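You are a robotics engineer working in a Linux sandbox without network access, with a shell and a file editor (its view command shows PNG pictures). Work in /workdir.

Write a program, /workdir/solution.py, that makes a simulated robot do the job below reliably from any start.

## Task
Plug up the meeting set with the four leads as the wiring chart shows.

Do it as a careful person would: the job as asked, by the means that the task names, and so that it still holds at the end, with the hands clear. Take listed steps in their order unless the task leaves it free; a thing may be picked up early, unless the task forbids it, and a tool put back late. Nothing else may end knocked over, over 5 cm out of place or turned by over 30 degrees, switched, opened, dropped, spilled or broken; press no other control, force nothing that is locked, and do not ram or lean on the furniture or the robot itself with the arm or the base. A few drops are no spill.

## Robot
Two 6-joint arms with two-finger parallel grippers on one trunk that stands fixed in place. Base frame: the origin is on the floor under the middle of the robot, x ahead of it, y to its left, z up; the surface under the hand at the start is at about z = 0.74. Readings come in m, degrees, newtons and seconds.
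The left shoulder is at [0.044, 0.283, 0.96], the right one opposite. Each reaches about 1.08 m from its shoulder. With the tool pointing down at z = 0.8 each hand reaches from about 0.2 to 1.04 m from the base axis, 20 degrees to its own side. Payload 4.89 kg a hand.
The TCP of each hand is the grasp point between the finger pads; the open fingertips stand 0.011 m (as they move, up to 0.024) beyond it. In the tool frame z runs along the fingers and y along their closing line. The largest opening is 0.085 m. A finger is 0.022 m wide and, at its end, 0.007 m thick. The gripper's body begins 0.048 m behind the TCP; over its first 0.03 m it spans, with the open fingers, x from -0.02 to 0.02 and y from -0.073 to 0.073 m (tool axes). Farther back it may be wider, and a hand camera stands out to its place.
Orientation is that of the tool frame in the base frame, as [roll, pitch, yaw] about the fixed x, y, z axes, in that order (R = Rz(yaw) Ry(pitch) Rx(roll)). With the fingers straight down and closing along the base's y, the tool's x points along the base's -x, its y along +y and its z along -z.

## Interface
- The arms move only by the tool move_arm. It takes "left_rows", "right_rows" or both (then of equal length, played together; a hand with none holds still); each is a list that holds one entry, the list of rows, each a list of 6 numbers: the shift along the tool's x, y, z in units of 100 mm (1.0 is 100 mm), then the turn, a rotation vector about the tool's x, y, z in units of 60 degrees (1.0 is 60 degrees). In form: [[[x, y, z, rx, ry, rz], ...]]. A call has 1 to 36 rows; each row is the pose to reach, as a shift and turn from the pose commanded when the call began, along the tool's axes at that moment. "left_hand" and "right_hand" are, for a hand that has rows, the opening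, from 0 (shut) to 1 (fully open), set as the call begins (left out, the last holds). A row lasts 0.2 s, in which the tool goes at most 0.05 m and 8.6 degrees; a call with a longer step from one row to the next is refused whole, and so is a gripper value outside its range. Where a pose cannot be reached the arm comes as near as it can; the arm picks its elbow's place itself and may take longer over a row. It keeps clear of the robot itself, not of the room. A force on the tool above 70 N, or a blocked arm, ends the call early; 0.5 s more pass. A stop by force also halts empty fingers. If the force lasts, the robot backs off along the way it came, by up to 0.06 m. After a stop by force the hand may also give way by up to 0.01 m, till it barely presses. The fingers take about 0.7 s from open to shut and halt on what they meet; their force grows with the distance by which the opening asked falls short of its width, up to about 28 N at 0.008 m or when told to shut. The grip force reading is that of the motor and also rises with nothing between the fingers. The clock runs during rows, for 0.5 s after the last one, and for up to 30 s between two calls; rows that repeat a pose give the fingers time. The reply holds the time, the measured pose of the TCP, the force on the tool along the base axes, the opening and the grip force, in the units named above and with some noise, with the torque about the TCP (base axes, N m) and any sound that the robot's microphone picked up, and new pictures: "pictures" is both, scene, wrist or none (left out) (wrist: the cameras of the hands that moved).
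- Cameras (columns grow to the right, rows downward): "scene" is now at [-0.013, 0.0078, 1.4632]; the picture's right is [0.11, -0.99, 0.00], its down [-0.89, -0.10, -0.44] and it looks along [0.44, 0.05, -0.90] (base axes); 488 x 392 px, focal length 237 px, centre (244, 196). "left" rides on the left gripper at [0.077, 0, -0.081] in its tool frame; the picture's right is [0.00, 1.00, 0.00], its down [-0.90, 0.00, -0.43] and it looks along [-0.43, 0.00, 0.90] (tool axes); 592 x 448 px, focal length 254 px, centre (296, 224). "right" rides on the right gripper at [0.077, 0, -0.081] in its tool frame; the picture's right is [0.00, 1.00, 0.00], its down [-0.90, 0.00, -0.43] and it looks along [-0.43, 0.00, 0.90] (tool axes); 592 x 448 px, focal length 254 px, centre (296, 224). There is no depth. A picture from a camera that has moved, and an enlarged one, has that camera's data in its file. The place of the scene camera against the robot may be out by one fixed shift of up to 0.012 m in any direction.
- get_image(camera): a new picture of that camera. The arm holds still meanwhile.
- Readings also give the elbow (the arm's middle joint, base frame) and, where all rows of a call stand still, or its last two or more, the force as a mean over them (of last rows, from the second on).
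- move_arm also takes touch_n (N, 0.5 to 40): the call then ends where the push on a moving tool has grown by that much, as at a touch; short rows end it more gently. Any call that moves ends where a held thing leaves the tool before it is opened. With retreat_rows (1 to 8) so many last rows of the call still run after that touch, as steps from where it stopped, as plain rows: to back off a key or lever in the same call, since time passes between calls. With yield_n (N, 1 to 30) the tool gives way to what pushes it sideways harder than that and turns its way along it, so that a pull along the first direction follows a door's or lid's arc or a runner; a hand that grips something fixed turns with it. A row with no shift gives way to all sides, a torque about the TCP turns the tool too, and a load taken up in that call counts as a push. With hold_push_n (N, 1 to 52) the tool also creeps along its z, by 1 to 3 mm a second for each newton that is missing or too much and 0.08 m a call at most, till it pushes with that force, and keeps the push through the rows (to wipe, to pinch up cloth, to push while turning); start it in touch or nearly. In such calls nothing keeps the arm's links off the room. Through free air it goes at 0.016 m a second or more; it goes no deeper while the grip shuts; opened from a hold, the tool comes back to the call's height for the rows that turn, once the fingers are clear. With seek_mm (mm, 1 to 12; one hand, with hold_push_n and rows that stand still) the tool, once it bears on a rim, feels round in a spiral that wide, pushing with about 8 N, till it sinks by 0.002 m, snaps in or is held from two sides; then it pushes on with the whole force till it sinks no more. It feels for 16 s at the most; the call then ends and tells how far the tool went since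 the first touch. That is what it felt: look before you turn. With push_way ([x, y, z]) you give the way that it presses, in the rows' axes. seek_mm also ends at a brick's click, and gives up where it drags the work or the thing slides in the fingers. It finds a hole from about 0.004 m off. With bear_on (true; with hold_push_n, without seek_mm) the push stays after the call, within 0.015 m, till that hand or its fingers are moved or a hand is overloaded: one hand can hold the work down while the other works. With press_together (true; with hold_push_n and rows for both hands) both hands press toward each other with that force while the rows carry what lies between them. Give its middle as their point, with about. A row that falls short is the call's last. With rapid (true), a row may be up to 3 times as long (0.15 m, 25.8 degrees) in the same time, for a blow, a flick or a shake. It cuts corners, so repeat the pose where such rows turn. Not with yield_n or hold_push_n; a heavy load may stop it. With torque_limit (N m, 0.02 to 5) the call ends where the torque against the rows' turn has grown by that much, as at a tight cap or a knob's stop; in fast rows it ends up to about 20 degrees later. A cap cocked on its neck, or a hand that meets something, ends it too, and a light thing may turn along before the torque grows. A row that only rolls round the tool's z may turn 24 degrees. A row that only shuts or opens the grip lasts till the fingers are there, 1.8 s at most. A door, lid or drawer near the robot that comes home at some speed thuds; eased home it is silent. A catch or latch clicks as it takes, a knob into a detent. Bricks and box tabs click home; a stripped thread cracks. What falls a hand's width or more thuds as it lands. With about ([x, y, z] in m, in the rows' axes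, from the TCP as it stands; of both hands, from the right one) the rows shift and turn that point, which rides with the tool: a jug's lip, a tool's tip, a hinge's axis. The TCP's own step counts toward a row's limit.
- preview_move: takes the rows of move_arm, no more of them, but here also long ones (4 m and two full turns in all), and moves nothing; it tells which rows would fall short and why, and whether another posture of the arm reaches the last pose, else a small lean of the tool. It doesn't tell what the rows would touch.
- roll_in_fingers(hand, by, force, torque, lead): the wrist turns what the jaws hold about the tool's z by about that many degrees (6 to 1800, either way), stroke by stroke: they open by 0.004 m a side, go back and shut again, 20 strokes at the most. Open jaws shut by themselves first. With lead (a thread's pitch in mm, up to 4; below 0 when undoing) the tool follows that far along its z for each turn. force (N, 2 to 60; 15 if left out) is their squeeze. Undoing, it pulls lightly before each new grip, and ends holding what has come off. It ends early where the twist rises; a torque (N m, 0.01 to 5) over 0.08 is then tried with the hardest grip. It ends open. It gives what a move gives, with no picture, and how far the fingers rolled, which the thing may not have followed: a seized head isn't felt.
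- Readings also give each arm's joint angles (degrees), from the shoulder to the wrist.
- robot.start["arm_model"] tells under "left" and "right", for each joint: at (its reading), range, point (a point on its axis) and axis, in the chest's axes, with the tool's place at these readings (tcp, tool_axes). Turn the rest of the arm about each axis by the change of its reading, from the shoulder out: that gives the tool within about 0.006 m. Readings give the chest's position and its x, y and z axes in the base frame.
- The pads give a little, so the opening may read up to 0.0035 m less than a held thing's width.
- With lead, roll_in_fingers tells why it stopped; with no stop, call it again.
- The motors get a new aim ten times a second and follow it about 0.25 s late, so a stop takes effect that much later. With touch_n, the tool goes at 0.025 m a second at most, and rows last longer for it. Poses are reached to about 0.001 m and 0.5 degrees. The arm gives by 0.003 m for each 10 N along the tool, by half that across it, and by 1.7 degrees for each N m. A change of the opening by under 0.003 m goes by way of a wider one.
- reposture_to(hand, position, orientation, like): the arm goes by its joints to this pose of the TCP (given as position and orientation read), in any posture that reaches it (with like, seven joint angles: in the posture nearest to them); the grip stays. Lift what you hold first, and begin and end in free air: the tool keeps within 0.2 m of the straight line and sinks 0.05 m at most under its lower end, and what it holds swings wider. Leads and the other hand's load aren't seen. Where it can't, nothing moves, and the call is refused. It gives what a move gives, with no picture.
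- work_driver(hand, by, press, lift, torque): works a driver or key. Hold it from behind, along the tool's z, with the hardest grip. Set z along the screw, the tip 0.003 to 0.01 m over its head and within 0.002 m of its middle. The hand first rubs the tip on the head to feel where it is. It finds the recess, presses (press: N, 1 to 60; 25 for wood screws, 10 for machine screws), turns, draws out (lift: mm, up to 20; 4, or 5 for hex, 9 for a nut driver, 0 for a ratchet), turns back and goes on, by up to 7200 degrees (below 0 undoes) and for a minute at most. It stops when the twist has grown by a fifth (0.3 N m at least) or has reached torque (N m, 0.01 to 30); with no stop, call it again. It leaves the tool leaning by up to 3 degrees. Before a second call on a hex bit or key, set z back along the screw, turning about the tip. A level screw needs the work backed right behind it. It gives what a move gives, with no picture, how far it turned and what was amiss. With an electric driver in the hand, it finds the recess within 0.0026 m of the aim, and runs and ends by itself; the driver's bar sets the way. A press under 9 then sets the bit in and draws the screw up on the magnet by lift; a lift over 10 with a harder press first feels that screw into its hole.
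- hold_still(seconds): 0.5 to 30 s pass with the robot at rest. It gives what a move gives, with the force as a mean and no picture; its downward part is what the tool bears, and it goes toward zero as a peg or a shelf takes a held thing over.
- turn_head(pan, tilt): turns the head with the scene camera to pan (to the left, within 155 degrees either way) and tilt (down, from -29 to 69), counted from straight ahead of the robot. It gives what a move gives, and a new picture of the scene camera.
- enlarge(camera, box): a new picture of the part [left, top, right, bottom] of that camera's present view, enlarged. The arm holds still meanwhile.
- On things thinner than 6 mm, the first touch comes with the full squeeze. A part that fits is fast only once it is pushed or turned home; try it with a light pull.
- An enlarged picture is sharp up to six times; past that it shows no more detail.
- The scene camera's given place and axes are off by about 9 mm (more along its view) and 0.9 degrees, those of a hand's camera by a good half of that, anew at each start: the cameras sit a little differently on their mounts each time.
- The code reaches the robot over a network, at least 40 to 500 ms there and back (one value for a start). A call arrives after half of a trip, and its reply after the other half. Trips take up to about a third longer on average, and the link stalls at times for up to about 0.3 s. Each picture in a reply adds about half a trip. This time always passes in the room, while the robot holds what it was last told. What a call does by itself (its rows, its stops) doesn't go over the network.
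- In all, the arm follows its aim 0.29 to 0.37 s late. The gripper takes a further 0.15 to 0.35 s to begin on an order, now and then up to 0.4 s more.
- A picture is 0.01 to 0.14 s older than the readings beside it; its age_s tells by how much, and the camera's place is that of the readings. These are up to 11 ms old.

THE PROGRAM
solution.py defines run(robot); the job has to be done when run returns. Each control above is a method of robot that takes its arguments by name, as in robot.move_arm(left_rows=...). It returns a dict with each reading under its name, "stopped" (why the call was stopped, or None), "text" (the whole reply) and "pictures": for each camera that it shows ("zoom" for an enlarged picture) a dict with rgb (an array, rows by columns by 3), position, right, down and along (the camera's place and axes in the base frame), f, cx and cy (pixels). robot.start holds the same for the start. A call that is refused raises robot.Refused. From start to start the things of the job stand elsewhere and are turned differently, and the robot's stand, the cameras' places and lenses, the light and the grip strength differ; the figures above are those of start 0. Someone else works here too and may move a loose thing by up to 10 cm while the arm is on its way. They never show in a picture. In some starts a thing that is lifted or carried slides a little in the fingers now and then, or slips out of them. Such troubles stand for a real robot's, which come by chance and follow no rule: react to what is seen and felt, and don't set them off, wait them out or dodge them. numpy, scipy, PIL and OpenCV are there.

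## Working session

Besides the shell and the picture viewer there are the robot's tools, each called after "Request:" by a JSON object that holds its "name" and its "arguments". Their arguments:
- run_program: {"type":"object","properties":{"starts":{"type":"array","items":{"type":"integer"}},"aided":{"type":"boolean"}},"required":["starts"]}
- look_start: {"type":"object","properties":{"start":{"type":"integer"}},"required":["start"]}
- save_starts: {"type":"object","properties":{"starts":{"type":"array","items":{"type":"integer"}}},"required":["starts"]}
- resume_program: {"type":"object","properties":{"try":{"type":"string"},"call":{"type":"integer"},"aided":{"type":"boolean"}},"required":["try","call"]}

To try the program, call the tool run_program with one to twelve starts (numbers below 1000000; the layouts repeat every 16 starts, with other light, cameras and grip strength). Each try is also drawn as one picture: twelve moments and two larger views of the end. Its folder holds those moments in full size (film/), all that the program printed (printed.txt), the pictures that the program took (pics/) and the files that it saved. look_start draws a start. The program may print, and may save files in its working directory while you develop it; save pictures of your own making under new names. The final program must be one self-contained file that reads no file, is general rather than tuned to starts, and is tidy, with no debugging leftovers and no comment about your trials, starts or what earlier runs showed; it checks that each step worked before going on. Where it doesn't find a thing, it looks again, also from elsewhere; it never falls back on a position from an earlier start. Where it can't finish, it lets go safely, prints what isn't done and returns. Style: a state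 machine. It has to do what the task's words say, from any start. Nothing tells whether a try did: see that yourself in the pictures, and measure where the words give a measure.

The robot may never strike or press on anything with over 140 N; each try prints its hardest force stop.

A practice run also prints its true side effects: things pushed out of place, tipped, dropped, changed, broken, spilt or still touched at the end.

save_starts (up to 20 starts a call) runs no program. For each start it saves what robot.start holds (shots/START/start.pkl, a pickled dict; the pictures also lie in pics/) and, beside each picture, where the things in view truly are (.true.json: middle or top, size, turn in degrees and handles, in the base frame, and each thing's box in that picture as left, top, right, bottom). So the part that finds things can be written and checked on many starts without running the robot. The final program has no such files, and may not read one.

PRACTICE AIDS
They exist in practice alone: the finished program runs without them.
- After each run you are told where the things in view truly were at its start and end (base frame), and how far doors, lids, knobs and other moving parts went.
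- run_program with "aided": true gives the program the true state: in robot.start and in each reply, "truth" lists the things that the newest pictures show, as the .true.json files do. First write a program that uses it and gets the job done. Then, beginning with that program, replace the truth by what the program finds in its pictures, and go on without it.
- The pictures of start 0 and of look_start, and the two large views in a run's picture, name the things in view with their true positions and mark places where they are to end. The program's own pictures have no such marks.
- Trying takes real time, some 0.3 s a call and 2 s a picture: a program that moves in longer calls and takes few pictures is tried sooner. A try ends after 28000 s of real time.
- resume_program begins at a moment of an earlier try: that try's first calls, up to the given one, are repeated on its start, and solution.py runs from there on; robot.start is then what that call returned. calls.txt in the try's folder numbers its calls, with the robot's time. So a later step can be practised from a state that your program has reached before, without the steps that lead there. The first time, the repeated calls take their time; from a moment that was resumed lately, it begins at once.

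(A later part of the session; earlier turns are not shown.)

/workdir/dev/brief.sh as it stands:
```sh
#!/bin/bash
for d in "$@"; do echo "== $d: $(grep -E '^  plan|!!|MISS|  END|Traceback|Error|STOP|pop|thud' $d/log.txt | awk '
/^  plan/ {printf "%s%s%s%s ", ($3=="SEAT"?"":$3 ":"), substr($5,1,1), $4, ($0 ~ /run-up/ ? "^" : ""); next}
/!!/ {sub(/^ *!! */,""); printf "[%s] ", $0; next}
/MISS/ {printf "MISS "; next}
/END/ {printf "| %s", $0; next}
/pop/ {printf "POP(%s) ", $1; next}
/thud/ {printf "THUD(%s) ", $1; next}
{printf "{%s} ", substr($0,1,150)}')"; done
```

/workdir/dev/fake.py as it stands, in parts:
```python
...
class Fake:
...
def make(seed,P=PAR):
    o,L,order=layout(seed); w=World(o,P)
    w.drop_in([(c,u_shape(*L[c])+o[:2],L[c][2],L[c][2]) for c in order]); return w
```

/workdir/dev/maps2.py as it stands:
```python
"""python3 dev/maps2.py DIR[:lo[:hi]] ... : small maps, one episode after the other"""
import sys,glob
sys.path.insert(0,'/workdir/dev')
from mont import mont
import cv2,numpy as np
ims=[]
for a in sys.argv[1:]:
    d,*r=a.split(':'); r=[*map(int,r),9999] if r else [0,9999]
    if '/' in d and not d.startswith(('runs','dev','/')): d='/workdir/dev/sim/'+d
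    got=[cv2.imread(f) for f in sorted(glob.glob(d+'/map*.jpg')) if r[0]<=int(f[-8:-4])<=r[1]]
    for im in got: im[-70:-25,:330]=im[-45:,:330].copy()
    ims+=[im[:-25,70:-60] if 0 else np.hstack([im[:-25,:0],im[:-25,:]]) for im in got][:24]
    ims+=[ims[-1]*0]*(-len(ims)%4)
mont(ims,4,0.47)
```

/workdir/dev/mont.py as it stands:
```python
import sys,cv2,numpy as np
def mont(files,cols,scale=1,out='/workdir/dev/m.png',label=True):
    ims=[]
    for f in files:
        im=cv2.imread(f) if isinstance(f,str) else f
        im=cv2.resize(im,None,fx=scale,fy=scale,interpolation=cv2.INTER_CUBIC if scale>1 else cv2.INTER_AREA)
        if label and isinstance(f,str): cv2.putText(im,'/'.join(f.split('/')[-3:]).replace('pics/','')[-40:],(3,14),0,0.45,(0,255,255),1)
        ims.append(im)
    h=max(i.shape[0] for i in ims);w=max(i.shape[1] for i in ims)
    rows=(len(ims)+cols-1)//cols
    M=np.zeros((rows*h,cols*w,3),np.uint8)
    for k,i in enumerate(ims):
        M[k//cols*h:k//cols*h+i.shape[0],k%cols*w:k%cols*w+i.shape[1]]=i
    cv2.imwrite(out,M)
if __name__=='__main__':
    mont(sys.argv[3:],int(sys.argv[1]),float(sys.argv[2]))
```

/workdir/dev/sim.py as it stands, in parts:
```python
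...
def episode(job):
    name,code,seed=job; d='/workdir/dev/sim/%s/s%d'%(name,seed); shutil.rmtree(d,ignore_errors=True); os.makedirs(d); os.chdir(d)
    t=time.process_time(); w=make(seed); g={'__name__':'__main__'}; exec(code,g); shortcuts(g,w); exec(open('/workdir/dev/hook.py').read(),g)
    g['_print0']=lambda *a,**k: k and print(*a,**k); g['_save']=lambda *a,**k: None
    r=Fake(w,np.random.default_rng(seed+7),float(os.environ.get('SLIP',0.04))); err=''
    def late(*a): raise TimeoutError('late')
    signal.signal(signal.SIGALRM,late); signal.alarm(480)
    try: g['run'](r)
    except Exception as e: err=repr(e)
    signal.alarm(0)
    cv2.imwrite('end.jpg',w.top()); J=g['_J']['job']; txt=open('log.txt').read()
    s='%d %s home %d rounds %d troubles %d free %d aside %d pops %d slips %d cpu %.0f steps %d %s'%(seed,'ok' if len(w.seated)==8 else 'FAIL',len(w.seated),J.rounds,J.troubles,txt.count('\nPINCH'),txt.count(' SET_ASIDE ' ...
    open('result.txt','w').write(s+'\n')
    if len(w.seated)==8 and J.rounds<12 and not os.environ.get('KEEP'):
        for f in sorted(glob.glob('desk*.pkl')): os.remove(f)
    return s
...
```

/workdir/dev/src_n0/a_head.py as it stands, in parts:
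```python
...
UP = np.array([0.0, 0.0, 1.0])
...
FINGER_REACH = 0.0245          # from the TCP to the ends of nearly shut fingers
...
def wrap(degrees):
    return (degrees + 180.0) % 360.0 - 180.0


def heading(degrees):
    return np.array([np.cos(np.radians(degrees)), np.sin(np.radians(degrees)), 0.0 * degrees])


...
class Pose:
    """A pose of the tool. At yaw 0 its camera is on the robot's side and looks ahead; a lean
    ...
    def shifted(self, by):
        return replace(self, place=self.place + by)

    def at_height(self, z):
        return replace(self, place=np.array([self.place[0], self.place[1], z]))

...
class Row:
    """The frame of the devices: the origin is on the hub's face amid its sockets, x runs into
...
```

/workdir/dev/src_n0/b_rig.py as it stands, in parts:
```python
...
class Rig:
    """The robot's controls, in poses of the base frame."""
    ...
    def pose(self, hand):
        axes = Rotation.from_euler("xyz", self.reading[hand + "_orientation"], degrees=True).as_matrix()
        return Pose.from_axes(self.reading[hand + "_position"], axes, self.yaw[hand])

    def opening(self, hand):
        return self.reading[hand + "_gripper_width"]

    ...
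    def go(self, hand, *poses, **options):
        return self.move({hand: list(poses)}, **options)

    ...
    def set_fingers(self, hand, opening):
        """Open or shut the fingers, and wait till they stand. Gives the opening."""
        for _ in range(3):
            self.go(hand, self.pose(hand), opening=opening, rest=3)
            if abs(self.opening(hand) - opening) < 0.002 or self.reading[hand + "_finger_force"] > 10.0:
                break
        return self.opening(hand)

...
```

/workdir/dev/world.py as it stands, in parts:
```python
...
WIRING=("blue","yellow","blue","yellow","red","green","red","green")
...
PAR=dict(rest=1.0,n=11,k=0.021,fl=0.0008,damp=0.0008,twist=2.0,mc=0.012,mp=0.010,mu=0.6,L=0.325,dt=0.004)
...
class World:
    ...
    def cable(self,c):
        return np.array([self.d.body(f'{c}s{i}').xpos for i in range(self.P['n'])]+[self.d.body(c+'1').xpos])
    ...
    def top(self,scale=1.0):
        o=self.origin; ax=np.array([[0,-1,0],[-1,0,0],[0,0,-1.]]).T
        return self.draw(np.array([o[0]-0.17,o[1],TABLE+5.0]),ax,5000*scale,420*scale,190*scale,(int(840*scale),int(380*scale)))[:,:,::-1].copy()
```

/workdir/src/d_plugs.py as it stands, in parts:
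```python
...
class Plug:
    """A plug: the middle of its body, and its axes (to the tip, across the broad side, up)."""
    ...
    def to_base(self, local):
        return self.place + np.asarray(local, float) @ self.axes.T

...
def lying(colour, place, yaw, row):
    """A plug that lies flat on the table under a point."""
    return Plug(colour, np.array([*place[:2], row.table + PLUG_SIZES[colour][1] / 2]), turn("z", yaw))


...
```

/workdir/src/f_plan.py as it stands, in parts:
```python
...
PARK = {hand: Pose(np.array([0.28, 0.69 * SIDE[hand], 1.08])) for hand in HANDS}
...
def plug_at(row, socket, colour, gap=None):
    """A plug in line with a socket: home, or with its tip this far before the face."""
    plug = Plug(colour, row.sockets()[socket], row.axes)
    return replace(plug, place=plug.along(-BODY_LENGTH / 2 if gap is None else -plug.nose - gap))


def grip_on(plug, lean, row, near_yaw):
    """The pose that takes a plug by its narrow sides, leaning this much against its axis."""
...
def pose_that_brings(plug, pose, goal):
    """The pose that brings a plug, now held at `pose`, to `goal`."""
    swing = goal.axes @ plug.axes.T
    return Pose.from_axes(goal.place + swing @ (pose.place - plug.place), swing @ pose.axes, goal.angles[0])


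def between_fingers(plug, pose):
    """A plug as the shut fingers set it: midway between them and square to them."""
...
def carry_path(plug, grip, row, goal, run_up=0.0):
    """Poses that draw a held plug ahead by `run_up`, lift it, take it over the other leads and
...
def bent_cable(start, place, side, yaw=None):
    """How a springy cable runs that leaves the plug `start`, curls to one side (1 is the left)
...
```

View /workdir/dev/m1.png

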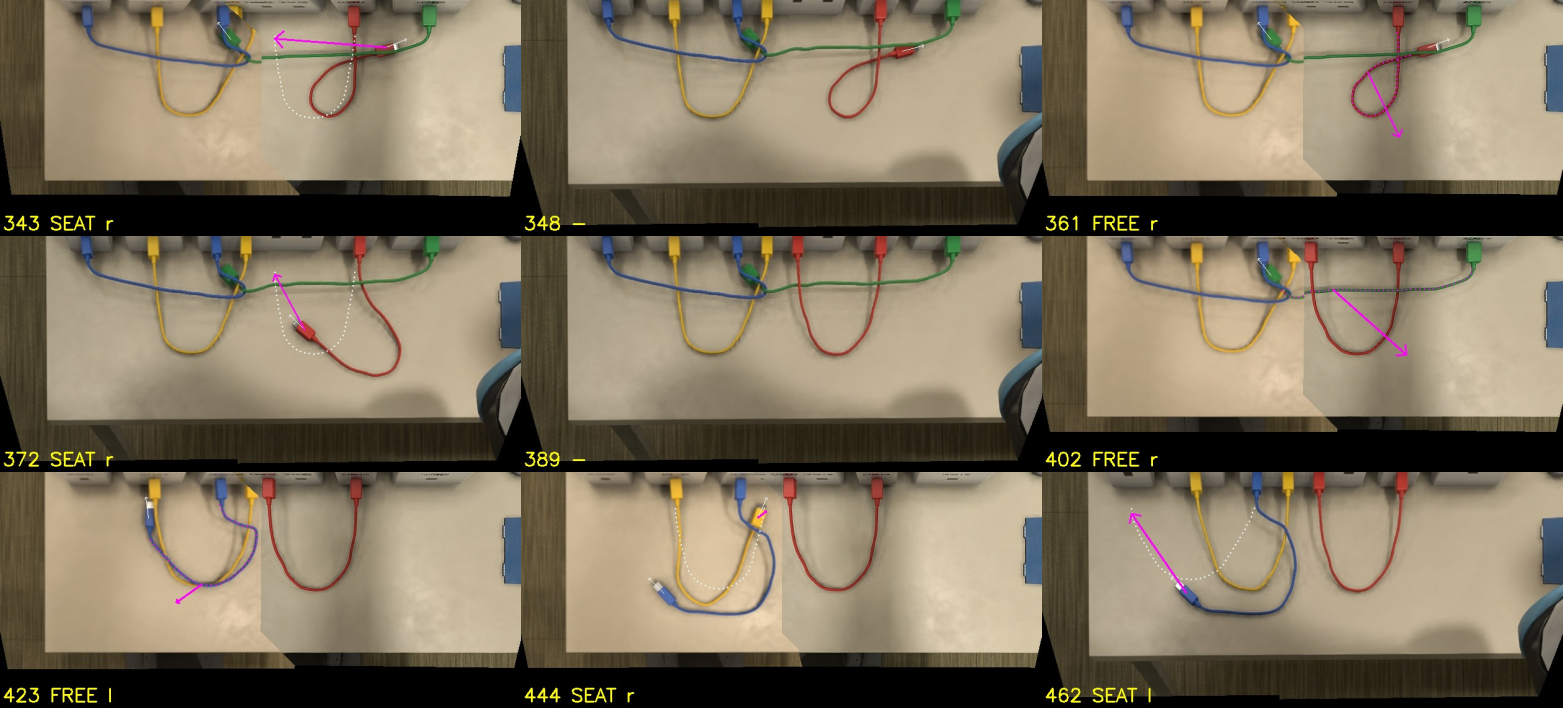

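View /workdir/dev/m.png

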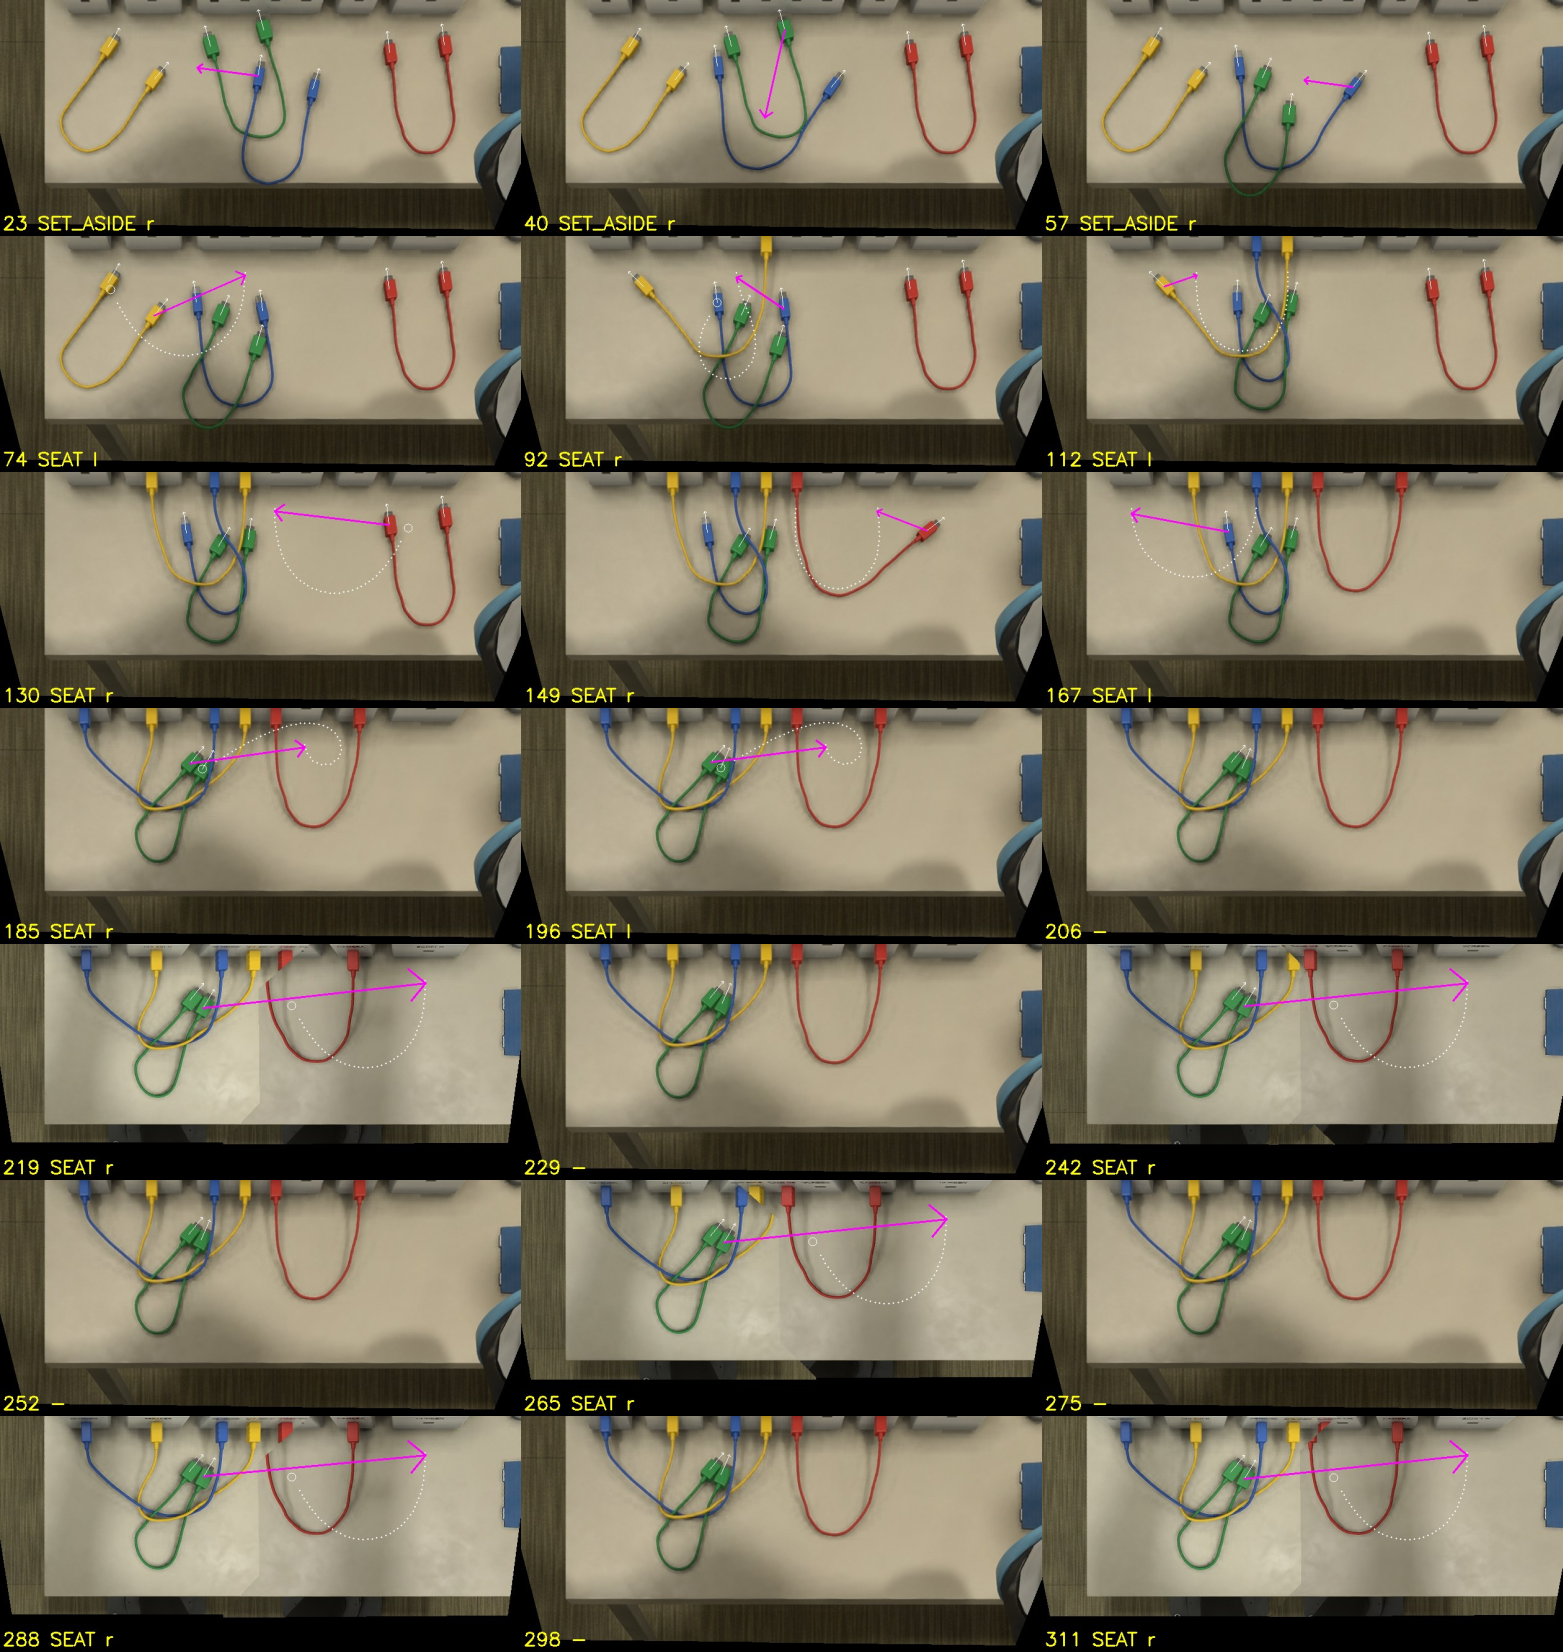

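```bash
cd /workdir && ls runs/ | tr '\n' ' ' | sed 's/_start/:/g' | cut -c1-1500; echo; dev/brief.sh runs/017_start9 runs/016_start9 | cut -c1-500; python3 dev/maps2.py runs/017_start9 n0/s9:0:200
```

```text
002:1 003:0 004:0 005:0 006:0 007:0 008:0 009:16 009:17 009:18 009:19 010:20 010:21 010:22 010:23 010:24 010:25 010:26 010:27 010:28 010:29 010:30 010:31 011:0 011:3 011:4 012:3 013:3 014:0 014:3 014:4 014:9 015:0 015:1 015:2 015:3 015:4 015:5 015:6 015:7 016:10 016:11 016:12 016:13 016:14 016:15 016:8 016:9 017:14 017:8 017:9 018:10 019:10 020:10 021:10 022:16 022:17 022:18 022:19 022:20 022:21 022:22 022:23 024:23 025:18 026:23 027:24 027:25 027:26 027:27 027:28 027:29 027:30 027:31 028:40 028:41 028:42 028:43 028:44 028:45 028:46 028:47 029:32 029:33 029:34 029:35 029:36 029:37 029:38 029:39 030:56 030:57 030:58 030:59 030:60 030:61 030:62 030:63 

== runs/017_start9: g7 g5 SET_ASIDE:y1 b0 |   END [5, 7] rounds 4 troubles 0 calls 77 t 189
== runs/016_start9: g7 g5 SET_ASIDE:y1 b0 [inspect the plug does not show clearly] b0 b2 y3 y1 r4 FREE:r6 r6 |   END [0, 1, 2, 3, 4, 5, 6, 7] rounds 11 troubles 1 calls 232 t 523
```

View /workdir/dev/m.png

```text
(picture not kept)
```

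```bash
cd /workdir && cat dev/world.py; cat dev/fit_world.py | head -50
```

```text
"""My own rough model of the table, the leads and two floating grippers (offline testing only)."""
import mujoco, numpy as np, cv2
from scipy.spatial.transform import Rotation as Rot
COL=("blue","yellow","red","green")
SIZES={"blue":(0.015,0.013,0.013),"yellow":(0.017,0.011,0.009),"red":(0.017,0.011,0.009),"green":(0.021,0.012,0.009)}
SOCK=np.array([0.275,0.170,0.072,0.024,-0.024,-0.072,-0.155,-0.267])
WIRING=("blue","yellow","blue","yellow","red","green","red","green")
RGB={"blue":(66,105,185),"yellow":(235,195,50),"red":(205,55,42),"green":(62,160,72)}
DEV=[(0.275,0.040,0.07,0.055),(0.170,0.052,0.10,0.062),(0.0,0.105,0.08,0.062),(-0.155,0.035,0.06,0.062),(-0.267,0.063,0.07,0.062)]
TABLE=0.74
PAR=dict(rest=1.0,n=11,k=0.021,fl=0.0008,damp=0.0008,twist=2.0,mc=0.012,mp=0.010,mu=0.6,L=0.325,dt=0.004)
def xml(origin,P,colours):
    ox,oy=origin[:2]; n=P['n']; l=P['L']/n
    s=f'''<mujoco><compiler angle="radian"/><option timestep="{P['dt']}" integrator="implicitfast" cone="{P.get("cone","elliptic")}" impratio="{P.get("imp",5)}" iterations="50" tolerance="1e-8" sleep_tolerance="0.0015"><flag sleep="{P.get('sleep','enable')}"/></option>
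<default><geom friction="{P['mu']} 0.005 0.0001" solref="{2*P["dt"]} 1" solimp="0.98 0.995 0.0005" condim="3"/></default><worldbody>
<geom name="floor" type="plane" size="3 3 .1"/>
<geom name="table" type="box" pos="{ox+0.13} {oy-0.42} {TABLE-0.05}" size="0.40 0.79 0.05"/>'''
    for y,hw,dep,top in DEV: s+=f'<geom type="box" pos="{ox+dep/2} {oy+y} {TABLE+top/2}" size="{dep/2} {hw} {top/2}" contype="2" conaffinity="2"/>'
    s+=f'<geom type="box" pos="{ox+0.035} {oy-0.155} {TABLE+0.11}" size="0.028 0.035 0.037" contype="2" conaffinity="2"/>'
    s+=f'<geom type="box" pos="{ox+0.045} {oy-0.267} {TABLE+0.09}" size="0.012 0.06 0.035" contype="2" conaffinity="2"/>'
    def plug(c,name,sg,off):
        w,h,t=SIZES[c]; x=lambda v: off+sg*v
        return (f'<geom name="{name}" type="box" pos="{x(0)} 0 0" size="0.015 {w/2} {h/2}" mass="{P["mp"]*0.8}" contype="3" conaffinity="3"/>'
          f'<geom name="{name}t" type="box" pos="{x(0.015+t/2)} 0 0" size="{t/2} 0.0055 0.003" mass="{P["mp"]*0.1}" contype="3" conaffinity="3"/>'
          f'<geom name="{name}b" type="capsule" fromto="{x(-0.016)} 0 0 {x(-0.022)} 0 0" size="0.0035" mass="{P["mp"]*0.1}" contype="3" conaffinity="3"/>'
          f'<site name="{name}" pos="{x(0)} 0 0" euler="0 0 {0 if sg>0 else np.pi}"/>')
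    def joint(name):
        return ''.join(f'<joint name="{name}{a}" type="hinge" axis="{ax}" stiffness="{P["k"]*(P["twist"] if a=="x" else 1)}" damping="{P["damp"]}" frictionloss="{P["fl"]}" armature="{P.get("arm",1e-5)}" solimpfriction="0.99 0.999 0.001" solreffriction="{2*P["dt"]} 1"/>' for a,ax in (('z','0 0 1'),('y','0 1 0'),('x','1 0 0')))
    for c in colours:
        s+=f'<body name="{c}0"><freejoint name="{c}"/>'+plug(c,c+'0',-1,-0.025)
        for i in range(n):
            s+=f'<body name="{c}s{i}" pos="{l if i else 0} 0 0">{joint(c+str(i))}<geom name="{c}s{i}" type="capsule" fromto="0 0 0 {l} 0 0" size="0.0024" mass="{P["mc"]/n}" contype="3" conaffinity="3"/>'
        s+=f'<body name="{c}1" pos="{l} 0 0">{joint(c+str(n))}'+plug(c,c+'1',1,0.025)+'</body>'*(n+2)
    act=''
    for h in ('left','right'):
        s+=f'<body name="{h}" gravcomp="1"><inertial pos="0 0 0" mass="1" diaginertia="0.01 0.01 0.01"/>'
        for a,ax in (('x','1 0 0'),('y','0 1 0'),('z','0 0 1')):
            s+=f'<joint name="{h}{a}" type="slide" axis="{ax}"/>'; act+=f'<position joint="{h}{a}" kp="5000" kv="140"/>'
        for a,ax in (('yaw','0 0 1'),('roll','1 0 0'),('lean','0 -1 0')):
            s+=f'<joint name="{h}{a}" type="hinge" axis="{ax}"/>'; act+=f'<position joint="{h}{a}" kp="50" kv="1.4"/>'
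        s+=f'<geom type="box" pos="0 0 0.075" size="0.02 0.06 0.027" contype="4" conaffinity="3" mass="0"/>'
        for sg in (1,-1):
            s+=(f'<body name="{h}f{sg}" gravcomp="1"><joint name="{h}f{sg}" type="slide" axis="0 {sg} 0" armature="0.2"/>'
                f'<geom type="box" pos="0 {sg*0.0035} -0.006" size="0.011 0.0035 0.0185" mass="0.03" contype="4" conaffinity="3" priority="1" friction="1.2 0.01 0.0001" condim="4" solimp="0.995 0.999 0.0005"/>'
                f'<geom type="box" pos="0 {sg*0.011} 0.03" size="0.011 0.007 0.018" mass="0.01" contype="4" conaffinity="3"/></body>')
        act+=f'<position joint="{h}f1" kp="5000" kv="100" forcerange="-24 24"/>'
        s+='</body>'
    s+='</worldbody><equality>'
    for h in ('left','right'): s+=f'<joint joint1="{h}f1" joint2="{h}f-1" solref="{2*P["dt"]} 1" solimp="0.99 0.999 0.001"/>'
    for c in colours:
        for e in (0,1): s+=f'<weld name="{c}{e}" body1="{c}{e}" active="false" solref="0.01 1" solimp="0.99 0.995 0.001" torquescale="0.05"/>'
    return s+f'</equality><actuator>{act}</actuator></mujoco>'
def u_shape(x,y,yaw,L=0.325):
    """points from the left plug's tail to the right one's, row frame"""
    r=0.045; leg=(L-np.pi*r)/2; s=np.linspace(0,L,200); a=np.clip((s-leg)/r,0,np.pi)
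    p=np.stack([-0.025-np.minimum(s,leg)-r*np.sin(a)+np.maximum(0,s-leg-np.pi*r),r*np.cos(a)],1)
    c,sn=np.cos(np.radians(yaw)),np.sin(np.radians(yaw))
    return p@np.array([[c,sn],[-sn,c]])+[x,y]
class World:
    def __init__(self,origin,P=PAR,colours=COL):
        self.P=P; self.colours=colours; self.origin=np.array([origin[0],origin[1],TABLE+0.032])
        self.m=m=mujoco.MjModel.from_xml_string(xml(origin,P,colours)); self.d=d=mujoco.MjData(m)
        self.seated={}; self.strain={}; self.popped={}; self.sounds=[]; self.names=[c+str(e) for c in colours for e in (0,1)]
        self.hq={h:m.joint(h+'x').qposadr[0] for h in ('left','right')}; self.hv={h:m.joint(h+'x').dofadr[0] for h in ('left','right')}
        self.hc={'left':0,'right':7}; self.steps=0
        self.fingers={h:{m.body(h+'f1').id,m.body(h+'f-1').id} for h in self.hq}
        n=P['n']; a=np.clip((np.arange(n)+0.5)*P['L']/n-(P['L']-np.pi*0.045)/2,0,np.pi*0.045)/0.045
        for c in colours:
            i=m.joint(c).qposadr[0]; m.qpos_spring[i+7:i+7+3*(n+1):3]=P.get('rest',0)*np.diff([0,*a,np.pi])
        for h,y in (('left',0.69),('right',-0.69)): self.put_hand(h,[0.28,y,1.08,0,0,0]); self.put_fingers(h,0.085)
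    def put_hand(self,h,q):
        self.d.qpos[self.hq[h]:self.hq[h]+6]=q; self.d.ctrl[self.hc[h]:self.hc[h]+6]=q; self.d.qvel[self.hv[h]:self.hv[h]+6]=0
    def put_fingers(self,h,w):
        self.d.qpos[self.hq[h]+6:self.hq[h]+8]=w/2; self.d.ctrl[self.hc[h]+6]=w/2
    def hand(self,h): return self.d.qpos[self.hq[h]:self.hq[h]+6].copy()
    def width(self,h): return float(self.d.qpos[self.hq[h]+6:self.hq[h]+8].sum())
    def force(self,h): return self.d.qfrc_constraint[self.hv[h]:self.hv[h]+3].copy()
    def lay(self,c,pts,yaw0,yaw1,z=0.0):
        """pts: base xy from plug 0's tail to plug 1's tail; yaw: the plugs' headings (degrees)"""
        n=self.P['n']; w=np.concatenate([[0],np.cumsum(np.linalg.norm(np.diff(pts,axis=0),axis=1))])
        q=np.stack([np.interp(np.linspace(0,w[-1],n+1),w,pts[:,i]) for i in (0,1)],1); v=np.diff(q,axis=0)
        a=np.unwrap(np.concatenate([[np.radians(yaw0+180)],np.arctan2(v[:,1],v[:,0]),[np.radians(yaw1)]]))
        i=self.m.joint(c).qposadr[0]
        self.d.qpos[i:i+7]=[*q[0],TABLE+SIZES[c][1]/2+z,np.cos(a[0]/2),0,0,np.sin(a[0]/2)]
        self.d.qpos[i+7:i+7+3*(n+1)]=np.stack([np.diff(a),0*a[1:],0*a[1:]],1).ravel()
        j=self.m.joint(c).dofadr[0]; self.d.qvel[j:j+6+3*(n+1)]=0
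    def drop_in(self,leads):
        """leads: (colour, pts, yaw0, yaw1) from the lowest to the topmost; they are held in shape as they come down"""
        m=self.m; k0=m.jnt_stiffness.copy()
        for i,(c,p,a,b) in enumerate(leads): self.lay(c,p,a,b,0.0005+0.012*i)
        self.d.qfrc_applied[:]=1e-12
        rest=m.qpos_spring.copy(); m.qpos_spring[:]=self.d.qpos; self.run(0.4)
        now=m.qpos_spring.copy()
        for u in np.linspace(0,1,10): m.qpos_spring[:]=now+(rest-now)*u; self.run(0.04)
        self.d.qfrc_applied[:]=0; self.run(0.6)
    def plug(self,name):
        s=self.d.site(name); return s.xpos.copy(),s.xmat.reshape(3,3).copy()
    def cable(self,c):
        return np.array([self.d.body(f'{c}s{i}').xpos for i in range(self.P['n'])]+[self.d.body(c+'1').xpos])
    def held(self,h):
        d,m=self.d,self.m; t={}
        b=m.geom_bodyid[d.contact.geom]
        for p,q in b:
            if p in self.fingers[h]: t.setdefault(q,set()).add(p)
            elif q in self.fingers[h]: t.setdefault(p,set()).add(q)
        return [m.body(k).name for k,v in t.items() if len(v)==2 and k]
    def socket(self,k): return self.origin+[0,SOCK[k],0]
    def run(self,t):
        n=max(1,int(round(t/self.P['dt'])))
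        while n>0:
            mujoco.mj_step(self.m,self.d,min(n,20)); self.steps+=min(n,20); n-=20; self.sockets()
    def sockets(self):
        m,d=self.m,self.d
        for name in self.names:
            p,A=self.plug(name); g=m.geom(name+'t'); eq=m.equality(name).id
            if name in self.seated:
                f=d.efc_force[(d.efc_type==0)&(d.efc_id==eq)][:3]
                if len(f) and np.linalg.norm(f)>4.5 and not self.gripped(name):
                    self.strain[name]=self.strain.get(name,0)+1
                    if self.strain[name]>2:
                        del self.seated[name]; d.eq_active[eq]=0; self.sounds.append('pop'); self.popped[name]=d.time
                elif len(f) and f[0]>12 and self.gripped(name) and self.pulling:
                    del self.seated[name]; d.eq_active[eq]=0; self.sounds.append('pop'); self.popped[name]=d.time+3
                else: self.strain[name]=0
                continue
            if p[0]<self.origin[0]-0.04 or A[0,0]<0.97:
                g.contype[0]=g.conaffinity[0]=3 if p[0]<self.origin[0]-0.03 else g.contype[0]; continue
            for k in range(8):
                off=p+0.02*A[:,0]-self.socket(k)
                if WIRING[k]==name[:-1] and k not in self.seated.values() and np.hypot(*off[1:])<0.004 and abs(A[2,2])>0.95 and d.time>self.popped.get(name,-9)+1.0:
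                    g.contype[0]=g.conaffinity[0]=1
                    if p[0]>self.origin[0]-0.0165:
                        b=d.body(name); R=np.diag([1,1,1.] if A[2,2]>0 else [1,-1,-1.])@A.T@b.xmat.reshape(3,3)
                        pos=self.socket(k)-[0.0155,0,0]-R@m.site(name).pos
                        qi=Rot.from_matrix(R.T).as_quat()
                        m.eq_data[eq,:10]=[*pos,0,0,0,qi[3],*qi[:3]]
                        d.eq_active[eq]=1; self.seated[name]=k; self.sounds.append('snap')
    pulling=False
    def gripped(self,name): return any(name in self.held(h) for h in self.hq)
    def draw(self,pos,axes,f,cx,cy,size,rng=None):
        S=2; im=np.full((size[1]*S,size[0]*S,3),(95,82,52),np.uint8); o=self.origin
        def pr(p):
            q=(np.asarray(p)-pos)@axes; return (np.array([cx,cy])+f*q[...,:2]/np.maximum(q[...,2:],0.02))*S-0.5,q[...,2]
        def poly(p,col):
            u,z=pr(p)
            if z.max()>0.02: cv2.fillConvexPoly(im,cv2.convexHull((np.clip(u,-3e4,3e4)*8).astype(np.int32)),tuple(map(float,col)),cv2.LINE_8,3)
        def box(c,h,A=np.eye(3)): return c+(np.array([[a,b,e] for a in(-1,1) for b in(-1,1) for e in(-1,1)])*h)@A.T
        for x0 in np.arange(-0.27,0.4,0.09):
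            for y0 in np.arange(-0.8,0.36,0.13): poly([[o[0]+x,o[1]+y,TABLE] for x in(x0,x0+0.091) for y in(y0,y0+0.131)],(215,205,175))
        items=[]
        for y,hw,dep,top in DEV: poly(box(np.array([o[0]+dep/2,o[1]+y,TABLE+top/2]),[dep/2,hw,top/2]),(190,186,168))
        for k in range(8):
            if pos[0]<o[0]: poly(box(self.socket(k),[0.0001,0.007,0.003]),(30,30,30))
        ball=np.array([[1,0,0],[-1,0,0],[0,1,0],[0,-1,0],[0,0,1],[0,0,-1]]+[[a*.577,b*.577,e*.577] for a in(-1,1) for b in(-1,1) for e in(-1,1)]+[np.roll([a*.707,b*.707,0],r) for a in(-1,1) for b in(-1,1) for r in range(3)])
        for c in self.colours:
            w,h,t=SIZES[c]; p=self.cable(c); ends=[self.plug(c+'0'),self.plug(c+'1')]
            for _ in range(2): p=np.vstack([p[0],np.stack([.75*p[:-1]+.25*p[1:],.25*p[:-1]+.75*p[1:]],1).reshape(-1,3),p[-1]])
            for a,b in zip(p,p[1:]): items.append(((a+b)/2,np.vstack([a+0.0024*ball,b+0.0024*ball]),np.array(RGB[c])*0.92))
            for e,(q,A) in enumerate(ends):
                items.append((q,(box(q,np.array([0.013,w/2-0.002,h/2-0.002]),A)[:,None]+0.002*ball@A.T).reshape(-1,3),RGB[c]))
                items.append((q-0.02*A[:,0],np.vstack([q-0.016*A[:,0]+0.0041*ball,q-0.023*A[:,0]+0.0032*ball]),np.array(RGB[c])*0.95))
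                if c+str(e) not in self.seated: items.append((q+0.02*A[:,0]-[0,0,0.002],box(q+(0.015+t/2)*A[:,0],[t/2,0.0055,0.003],A),(170,170,165)))
        for _,p,col in sorted(items,key=lambda it:it[0][2]): poly(p,col)
        if pos[0]>o[0]-0.02:
            for y,hw,dep,top in DEV: poly(box(np.array([o[0]+dep/2,o[1]+y,TABLE+top]),[dep/2,hw,0.0001]),(200,196,178))
        im=cv2.GaussianBlur(cv2.resize(im,tuple(size),interpolation=cv2.INTER_AREA),(0,0),0.7)
        return im
    def top(self,scale=1.0):
        o=self.origin; ax=np.array([[0,-1,0],[-1,0,0],[0,0,-1.]]).T
        return self.draw(np.array([o[0]-0.17,o[1],TABLE+5.0]),ax,5000*scale,420*scale,190*scale,(int(840*scale),int(380*scale)))[:,:,::-1].copy()
import os; os.environ['OMP_NUM_THREADS']=os.environ['OPENBLAS_NUM_THREADS']='1'
exec(open('/workdir/dev/lib.py').read())
import fake, world
from fake import Fake, World, PAR
R=pickle.load(open('/workdir/dev/moves.pkl','rb'))
def replay(job):
    r,P=job; c,k=r['c'],r['k']; w=World((0.55,0.0),P,(c,)); row=Row(w.origin.copy(),0.0)
    cable,pl=r['before']; a,b=sorted(pl); A,B=[lying(c,row.to_base(pl[s][0]),pl[s][1],row) for s in (a,b)]
    pts=row.to_base(cable); u=np.linspace(0,1,len(pts))[:,None]; pts=pts+(1-u)*(A.along(-TAIL)-pts[0])+u*(B.along(-TAIL)-pts[-1])
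    if r['n']==1 and abs(pl[a][1]-pl[b][1])<10: pts=world.u_shape(*((A.place+B.place)/2)[:2],np.degrees(np.arctan2(*(A.place-B.place)[1::-1]))-90)
    w.drop_in([(c,pts[:,:2],pl[a][1],pl[b][1])]); w.d.time+=5
    me,other=(c+'0',c+'1') if k==a else (c+'1',c+'0'); o=a+b-k
    rig=Rig(Fake(w,np.random.default_rng(0))); plug=Plug(c,*w.plug(me)); grip=grip_on(plug,r['lean'],row,0.0); h='right'
    try:
        rig.go(h,grip.shifted(0.12*UP),opening=plug.width+0.008); rig.go(h,grip,stride=0.05); rig.set_fingers(h,0.0)
        held=between_fingers(plug,rig.pose(h)),rig.pose(h)
        rig.go(h,*carry_path(held[0],rig.pose(h),row,plug_at(row,k,c,0.02)),stride=0.02,rest=2)
        held=Plug(c,*w.plug(me)),rig.pose(h)
        rig.go(h,pose_that_brings(*held,plug_at(row,k,c,0.007)),stride=0.01); rig.go(h,pose_that_brings(*held,plug_at(row,k,c,-0.015)),stride=0.003,touch=20); rig.go(h,rig.pose(h),rest=3)
    except Trouble as e: return 9.0,None,str(e)
    p=Plug(c,*w.plug(other)); want=r['after'][1][o]
    sim=w.cable(c); sim=row.to_local(np.linspace(sim[:-1],sim[1:],6).transpose(1,0,2).reshape(-1,3)); eye=r['eye']; lev=0.006-SOCKET_HEIGHT
    sim=eye+(sim-eye)*((lev-eye[2])/(sim[:,2:]-eye[2]))
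    e1=np.linalg.norm(row.to_local(p.place)[:2]-want[0][:2]); e2=abs(wrap(p.angles[0]-want[1])); e3=gaps_between(r['after'][0],sim).mean()
    return np.log1p((e1/0.012)**2)+np.log1p((e2/15)**2)+np.log1p((e3/0.005)**2),(e1*1000,e2,e3*1000),(sim,row.to_local(p.place),p.angles[0])
def score(pool,P,sub=R):
    out=pool.map(replay,[(r,P) for r in sub],1); ok=[o[1] for o in out if o[1]]
    return np.mean([o[0] for o in out]),np.round(np.mean(ok,0),1) if ok else None,len(out)-len(ok),out
def picture(out,sub=R):
    ims=[]
    for r,o in zip(sub,out):
        im=np.full((300,420,3),255,np.uint8); y0=(r['after'][0][:,1].mean()+r['before'][0][:,1].mean())/2
        P=lambda p:(int(210-(p[1]-y0)*1000),int(10-p[0]*1000))
        for cab,col in ((r['before'][0],(190,190,190)),(r['after'][0],(0,0,0))): cv2.polylines(im,[np.array([P(p) for p in cab])],False,col,2)
        for p,y in r['after'][1].values(): cv2.arrowedLine(im,P(p),P(p+0.03*heading(y)),(0,0,0),2)
        if o[1]: cv2.polylines(im,[np.array([P(p) for p in o[2][0]])],False,(0,0,255),2); cv2.arrowedLine(im,P(o[2][1]),P(o[2][1]+0.03*heading(o[2][2])),(0,0,255),2)
        ims.append(im)
    mont(ims,7,0.52)
if __name__=='__main__':
    from multiprocessing import Pool
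    with Pool(2) as pool:
        for a in sys.argv[1:]:
            t=time.time(); s=score(pool,dict(PAR,**eval('dict(%s)'%a))); print(a,s[:3],'%.0fs'%(time.time()-t),set(o[2] for o in s[3] if not o[1]),flush=True)
        picture(s[3])
```

```bash
cd /workdir && cat dev/mont.py; cat > dev/quick.py <<'EOF'
import os; os.environ['OMP_NUM_THREADS']=os.environ['OPENBLAS_NUM_THREADS']='1'
exec(open('/workdir/dev/lib.py').read())
import fake, world
from fake import Fake, World, PAR, WIRING
NAME={0:'blue0',2:'blue1',1:'yellow0',3:'yellow1',4:'red0',6:'red1',5:'green0',7:'green1'}
class Q:
    def __init__(s,seed):
        s.w=fake.make(seed); s.w.d.time+=5; s.row=Row(s.w.origin.copy(),0.0); s.rig=Rig(Fake(s.w,np.random.default_rng(0))); s.ims=[]; s.shot('start')
    def shot(s,t):
        im=s.w.top(); cv2.putText(im,t,(5,370),0,1.1,(0,255,255),2); s.ims.append(im)
    def plug(s,k):
        p,A=s.w.plug(NAME[k]); return Plug(WIRING[k],p,A if A[2,2]>0 else A*[1,-1,-1])
    def take(s,k):
        rig=s.rig; plug=s.plug(k); h=s.h='left' if plug.place[1]>0 else 'right'; grip=grip_on(plug,15.0,s.row,0.0)
        rig.go(h,grip.shifted(0.15*UP),opening=plug.width+0.007); rig.go(h,grip,stride=0.05); rig.set_fingers(h,0.0)
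        return between_fingers(plug,rig.pose(h)),rig.pose(h)
    def let(s,t):
        rig,h=s.rig,s.h; rig.set_fingers(h,rig.opening(h)+0.009); rig.go(h,rig.pose(h).shifted(0.2*UP),PARK[h]); s.shot(t+' '+' '.join(l for l in rig.sounds if 'pop' in l)); rig.sounds=[]
    def path(s,held,goal,high):
        p=carry_path(*held,s.row,goal)
        if high: p=[q.at_height(s.row.table+high+0.02) for q in p[:-1]]+p[-1:]
        return p
    def seat(s,k,high=0):
        rig=s.rig; held=s.take(k); h=s.h; c=WIRING[k]
        rig.go(h,*s.path(held,plug_at(s.row,k,c,0.02),high),stride=0.02,rest=2)
        held=s.plug(k),rig.pose(h)
        rig.go(h,pose_that_brings(*held,plug_at(s.row,k,c,0.007)),stride=0.01); rig.go(h,pose_that_brings(*held,plug_at(s.row,k,c,-0.015)),stride=0.003,touch=20); s.let('seat %d'%k)
    def aside(s,k,x,y,high=0):
        rig=s.rig; held=s.take(k); h=s.h; o=[j for j in NAME if j!=k and WIRING[j]==WIRING[k]][0]
        place=s.row.to_base([x,y,0]); _,yaw=bent_cable(s.plug(o),place,1 if k<o else -1)
        rig.go(h,*s.path(held,lying(WIRING[k],place,yaw,s.row),high),stride=0.02); s.let('aside %d'%k)
    def whole(s,c,x,y,yaw=0.0,lift=0.25):
        rig=s.rig; cab=s.w.cable(c); m=(cab[5]+cab[6])/2; d=cab[6]-cab[5]; h=s.h='left' if m[1]>0 else 'right'
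        a=np.degrees(np.arctan2(d[1],d[0])); a=wrap(a); low=max(s.row.table+FINGER_REACH+0.0008,m[2]+0.0215); grip=Pose(m,a).at_height(low)
        rig.go(h,grip.shifted(0.15*UP),opening=0.016); rig.go(h,grip,stride=0.05); rig.set_fingers(h,0.0)
        legs=heading(a+90.0); end=Pose(s.row.to_base([x,y,0])-0.16*heading(yaw),yaw-90).at_height(s.row.table+FINGER_REACH+0.004)
        rig.go(h,grip.shifted(0.1*UP),grip.shifted(lift*UP+0.06*legs),stride=0.02); s.shot('lifted')
        rig.go(h,end.shifted(lift*UP+0.08*heading(yaw)),stride=0.02); s.shot('over')
        rig.go(h,end.shifted(0.12*UP+0.04*heading(yaw)),end,stride=0.02); s.let('whole '+c)
def trial(job):
    seed,script=job; q=Q(seed)
    try: exec(script,{k:getattr(q,k) for k in ('seat','aside','whole')})
    except Trouble as e: q.shot(str(e))
    return q.ims
def show(jobs,cols=4):
    from multiprocessing import Pool
    with Pool(2) as p: out=p.map(trial,jobs,1)
    ims=[]
    for o in out: ims+=o[1:]; ims+=[ims[-1]*0]*(-len(ims)%cols)
    mont(ims,cols,0.47*4/cols)
EOF
cat > /tmp/t.py <<'EOF'
exec(open('/workdir/dev/quick.py').read())
show([(9,'seat(0);aside(2,-0.12,0.17);seat(7);seat(5)'),
(9,'seat(0,0.2);aside(2,-0.12,0.17);seat(7);seat(5)'),
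(9,'seat(3);seat(1);seat(0);aside(2,-0.10,0.12)'),
(9,'aside(0,-0.12,0.12);aside(2,-0.12,0.04,0.18);seat(0);aside(2,-0.10,0.12)'),
(9,'aside(0,-0.12,0.12);seat(7);seat(5);seat(2)'),
(9,'whole("blue",-0.08,0.15);seat(7)'),
])
EOF
time python3 /tmp/t.py
```

```text
import sys,cv2,numpy as np
def mont(files,cols,scale=1,out='/workdir/dev/m.png',label=True):
    ims=[]
    for f in files:
        im=cv2.imread(f) if isinstance(f,str) else f
        im=cv2.resize(im,None,fx=scale,fy=scale,interpolation=cv2.INTER_CUBIC if scale>1 else cv2.INTER_AREA)
        if label and isinstance(f,str): cv2.putText(im,'/'.join(f.split('/')[-3:]).replace('pics/','')[-40:],(3,14),0,0.45,(0,255,255),1)
        ims.append(im)
    h=max(i.shape[0] for i in ims);w=max(i.shape[1] for i in ims)
    rows=(len(ims)+cols-1)//cols
    M=np.zeros((rows*h,cols*w,3),np.uint8)
    for k,i in enumerate(ims):
        M[k//cols*h:k//cols*h+i.shape[0],k%cols*w:k%cols*w+i.shape[1]]=i
    cv2.imwrite(out,M)
if __name__=='__main__':
    mont(sys.argv[3:],int(sys.argv[1]),float(sys.argv[2]))
real	0m41.062s
user	1m12.935s
sys	0m0.300s
```

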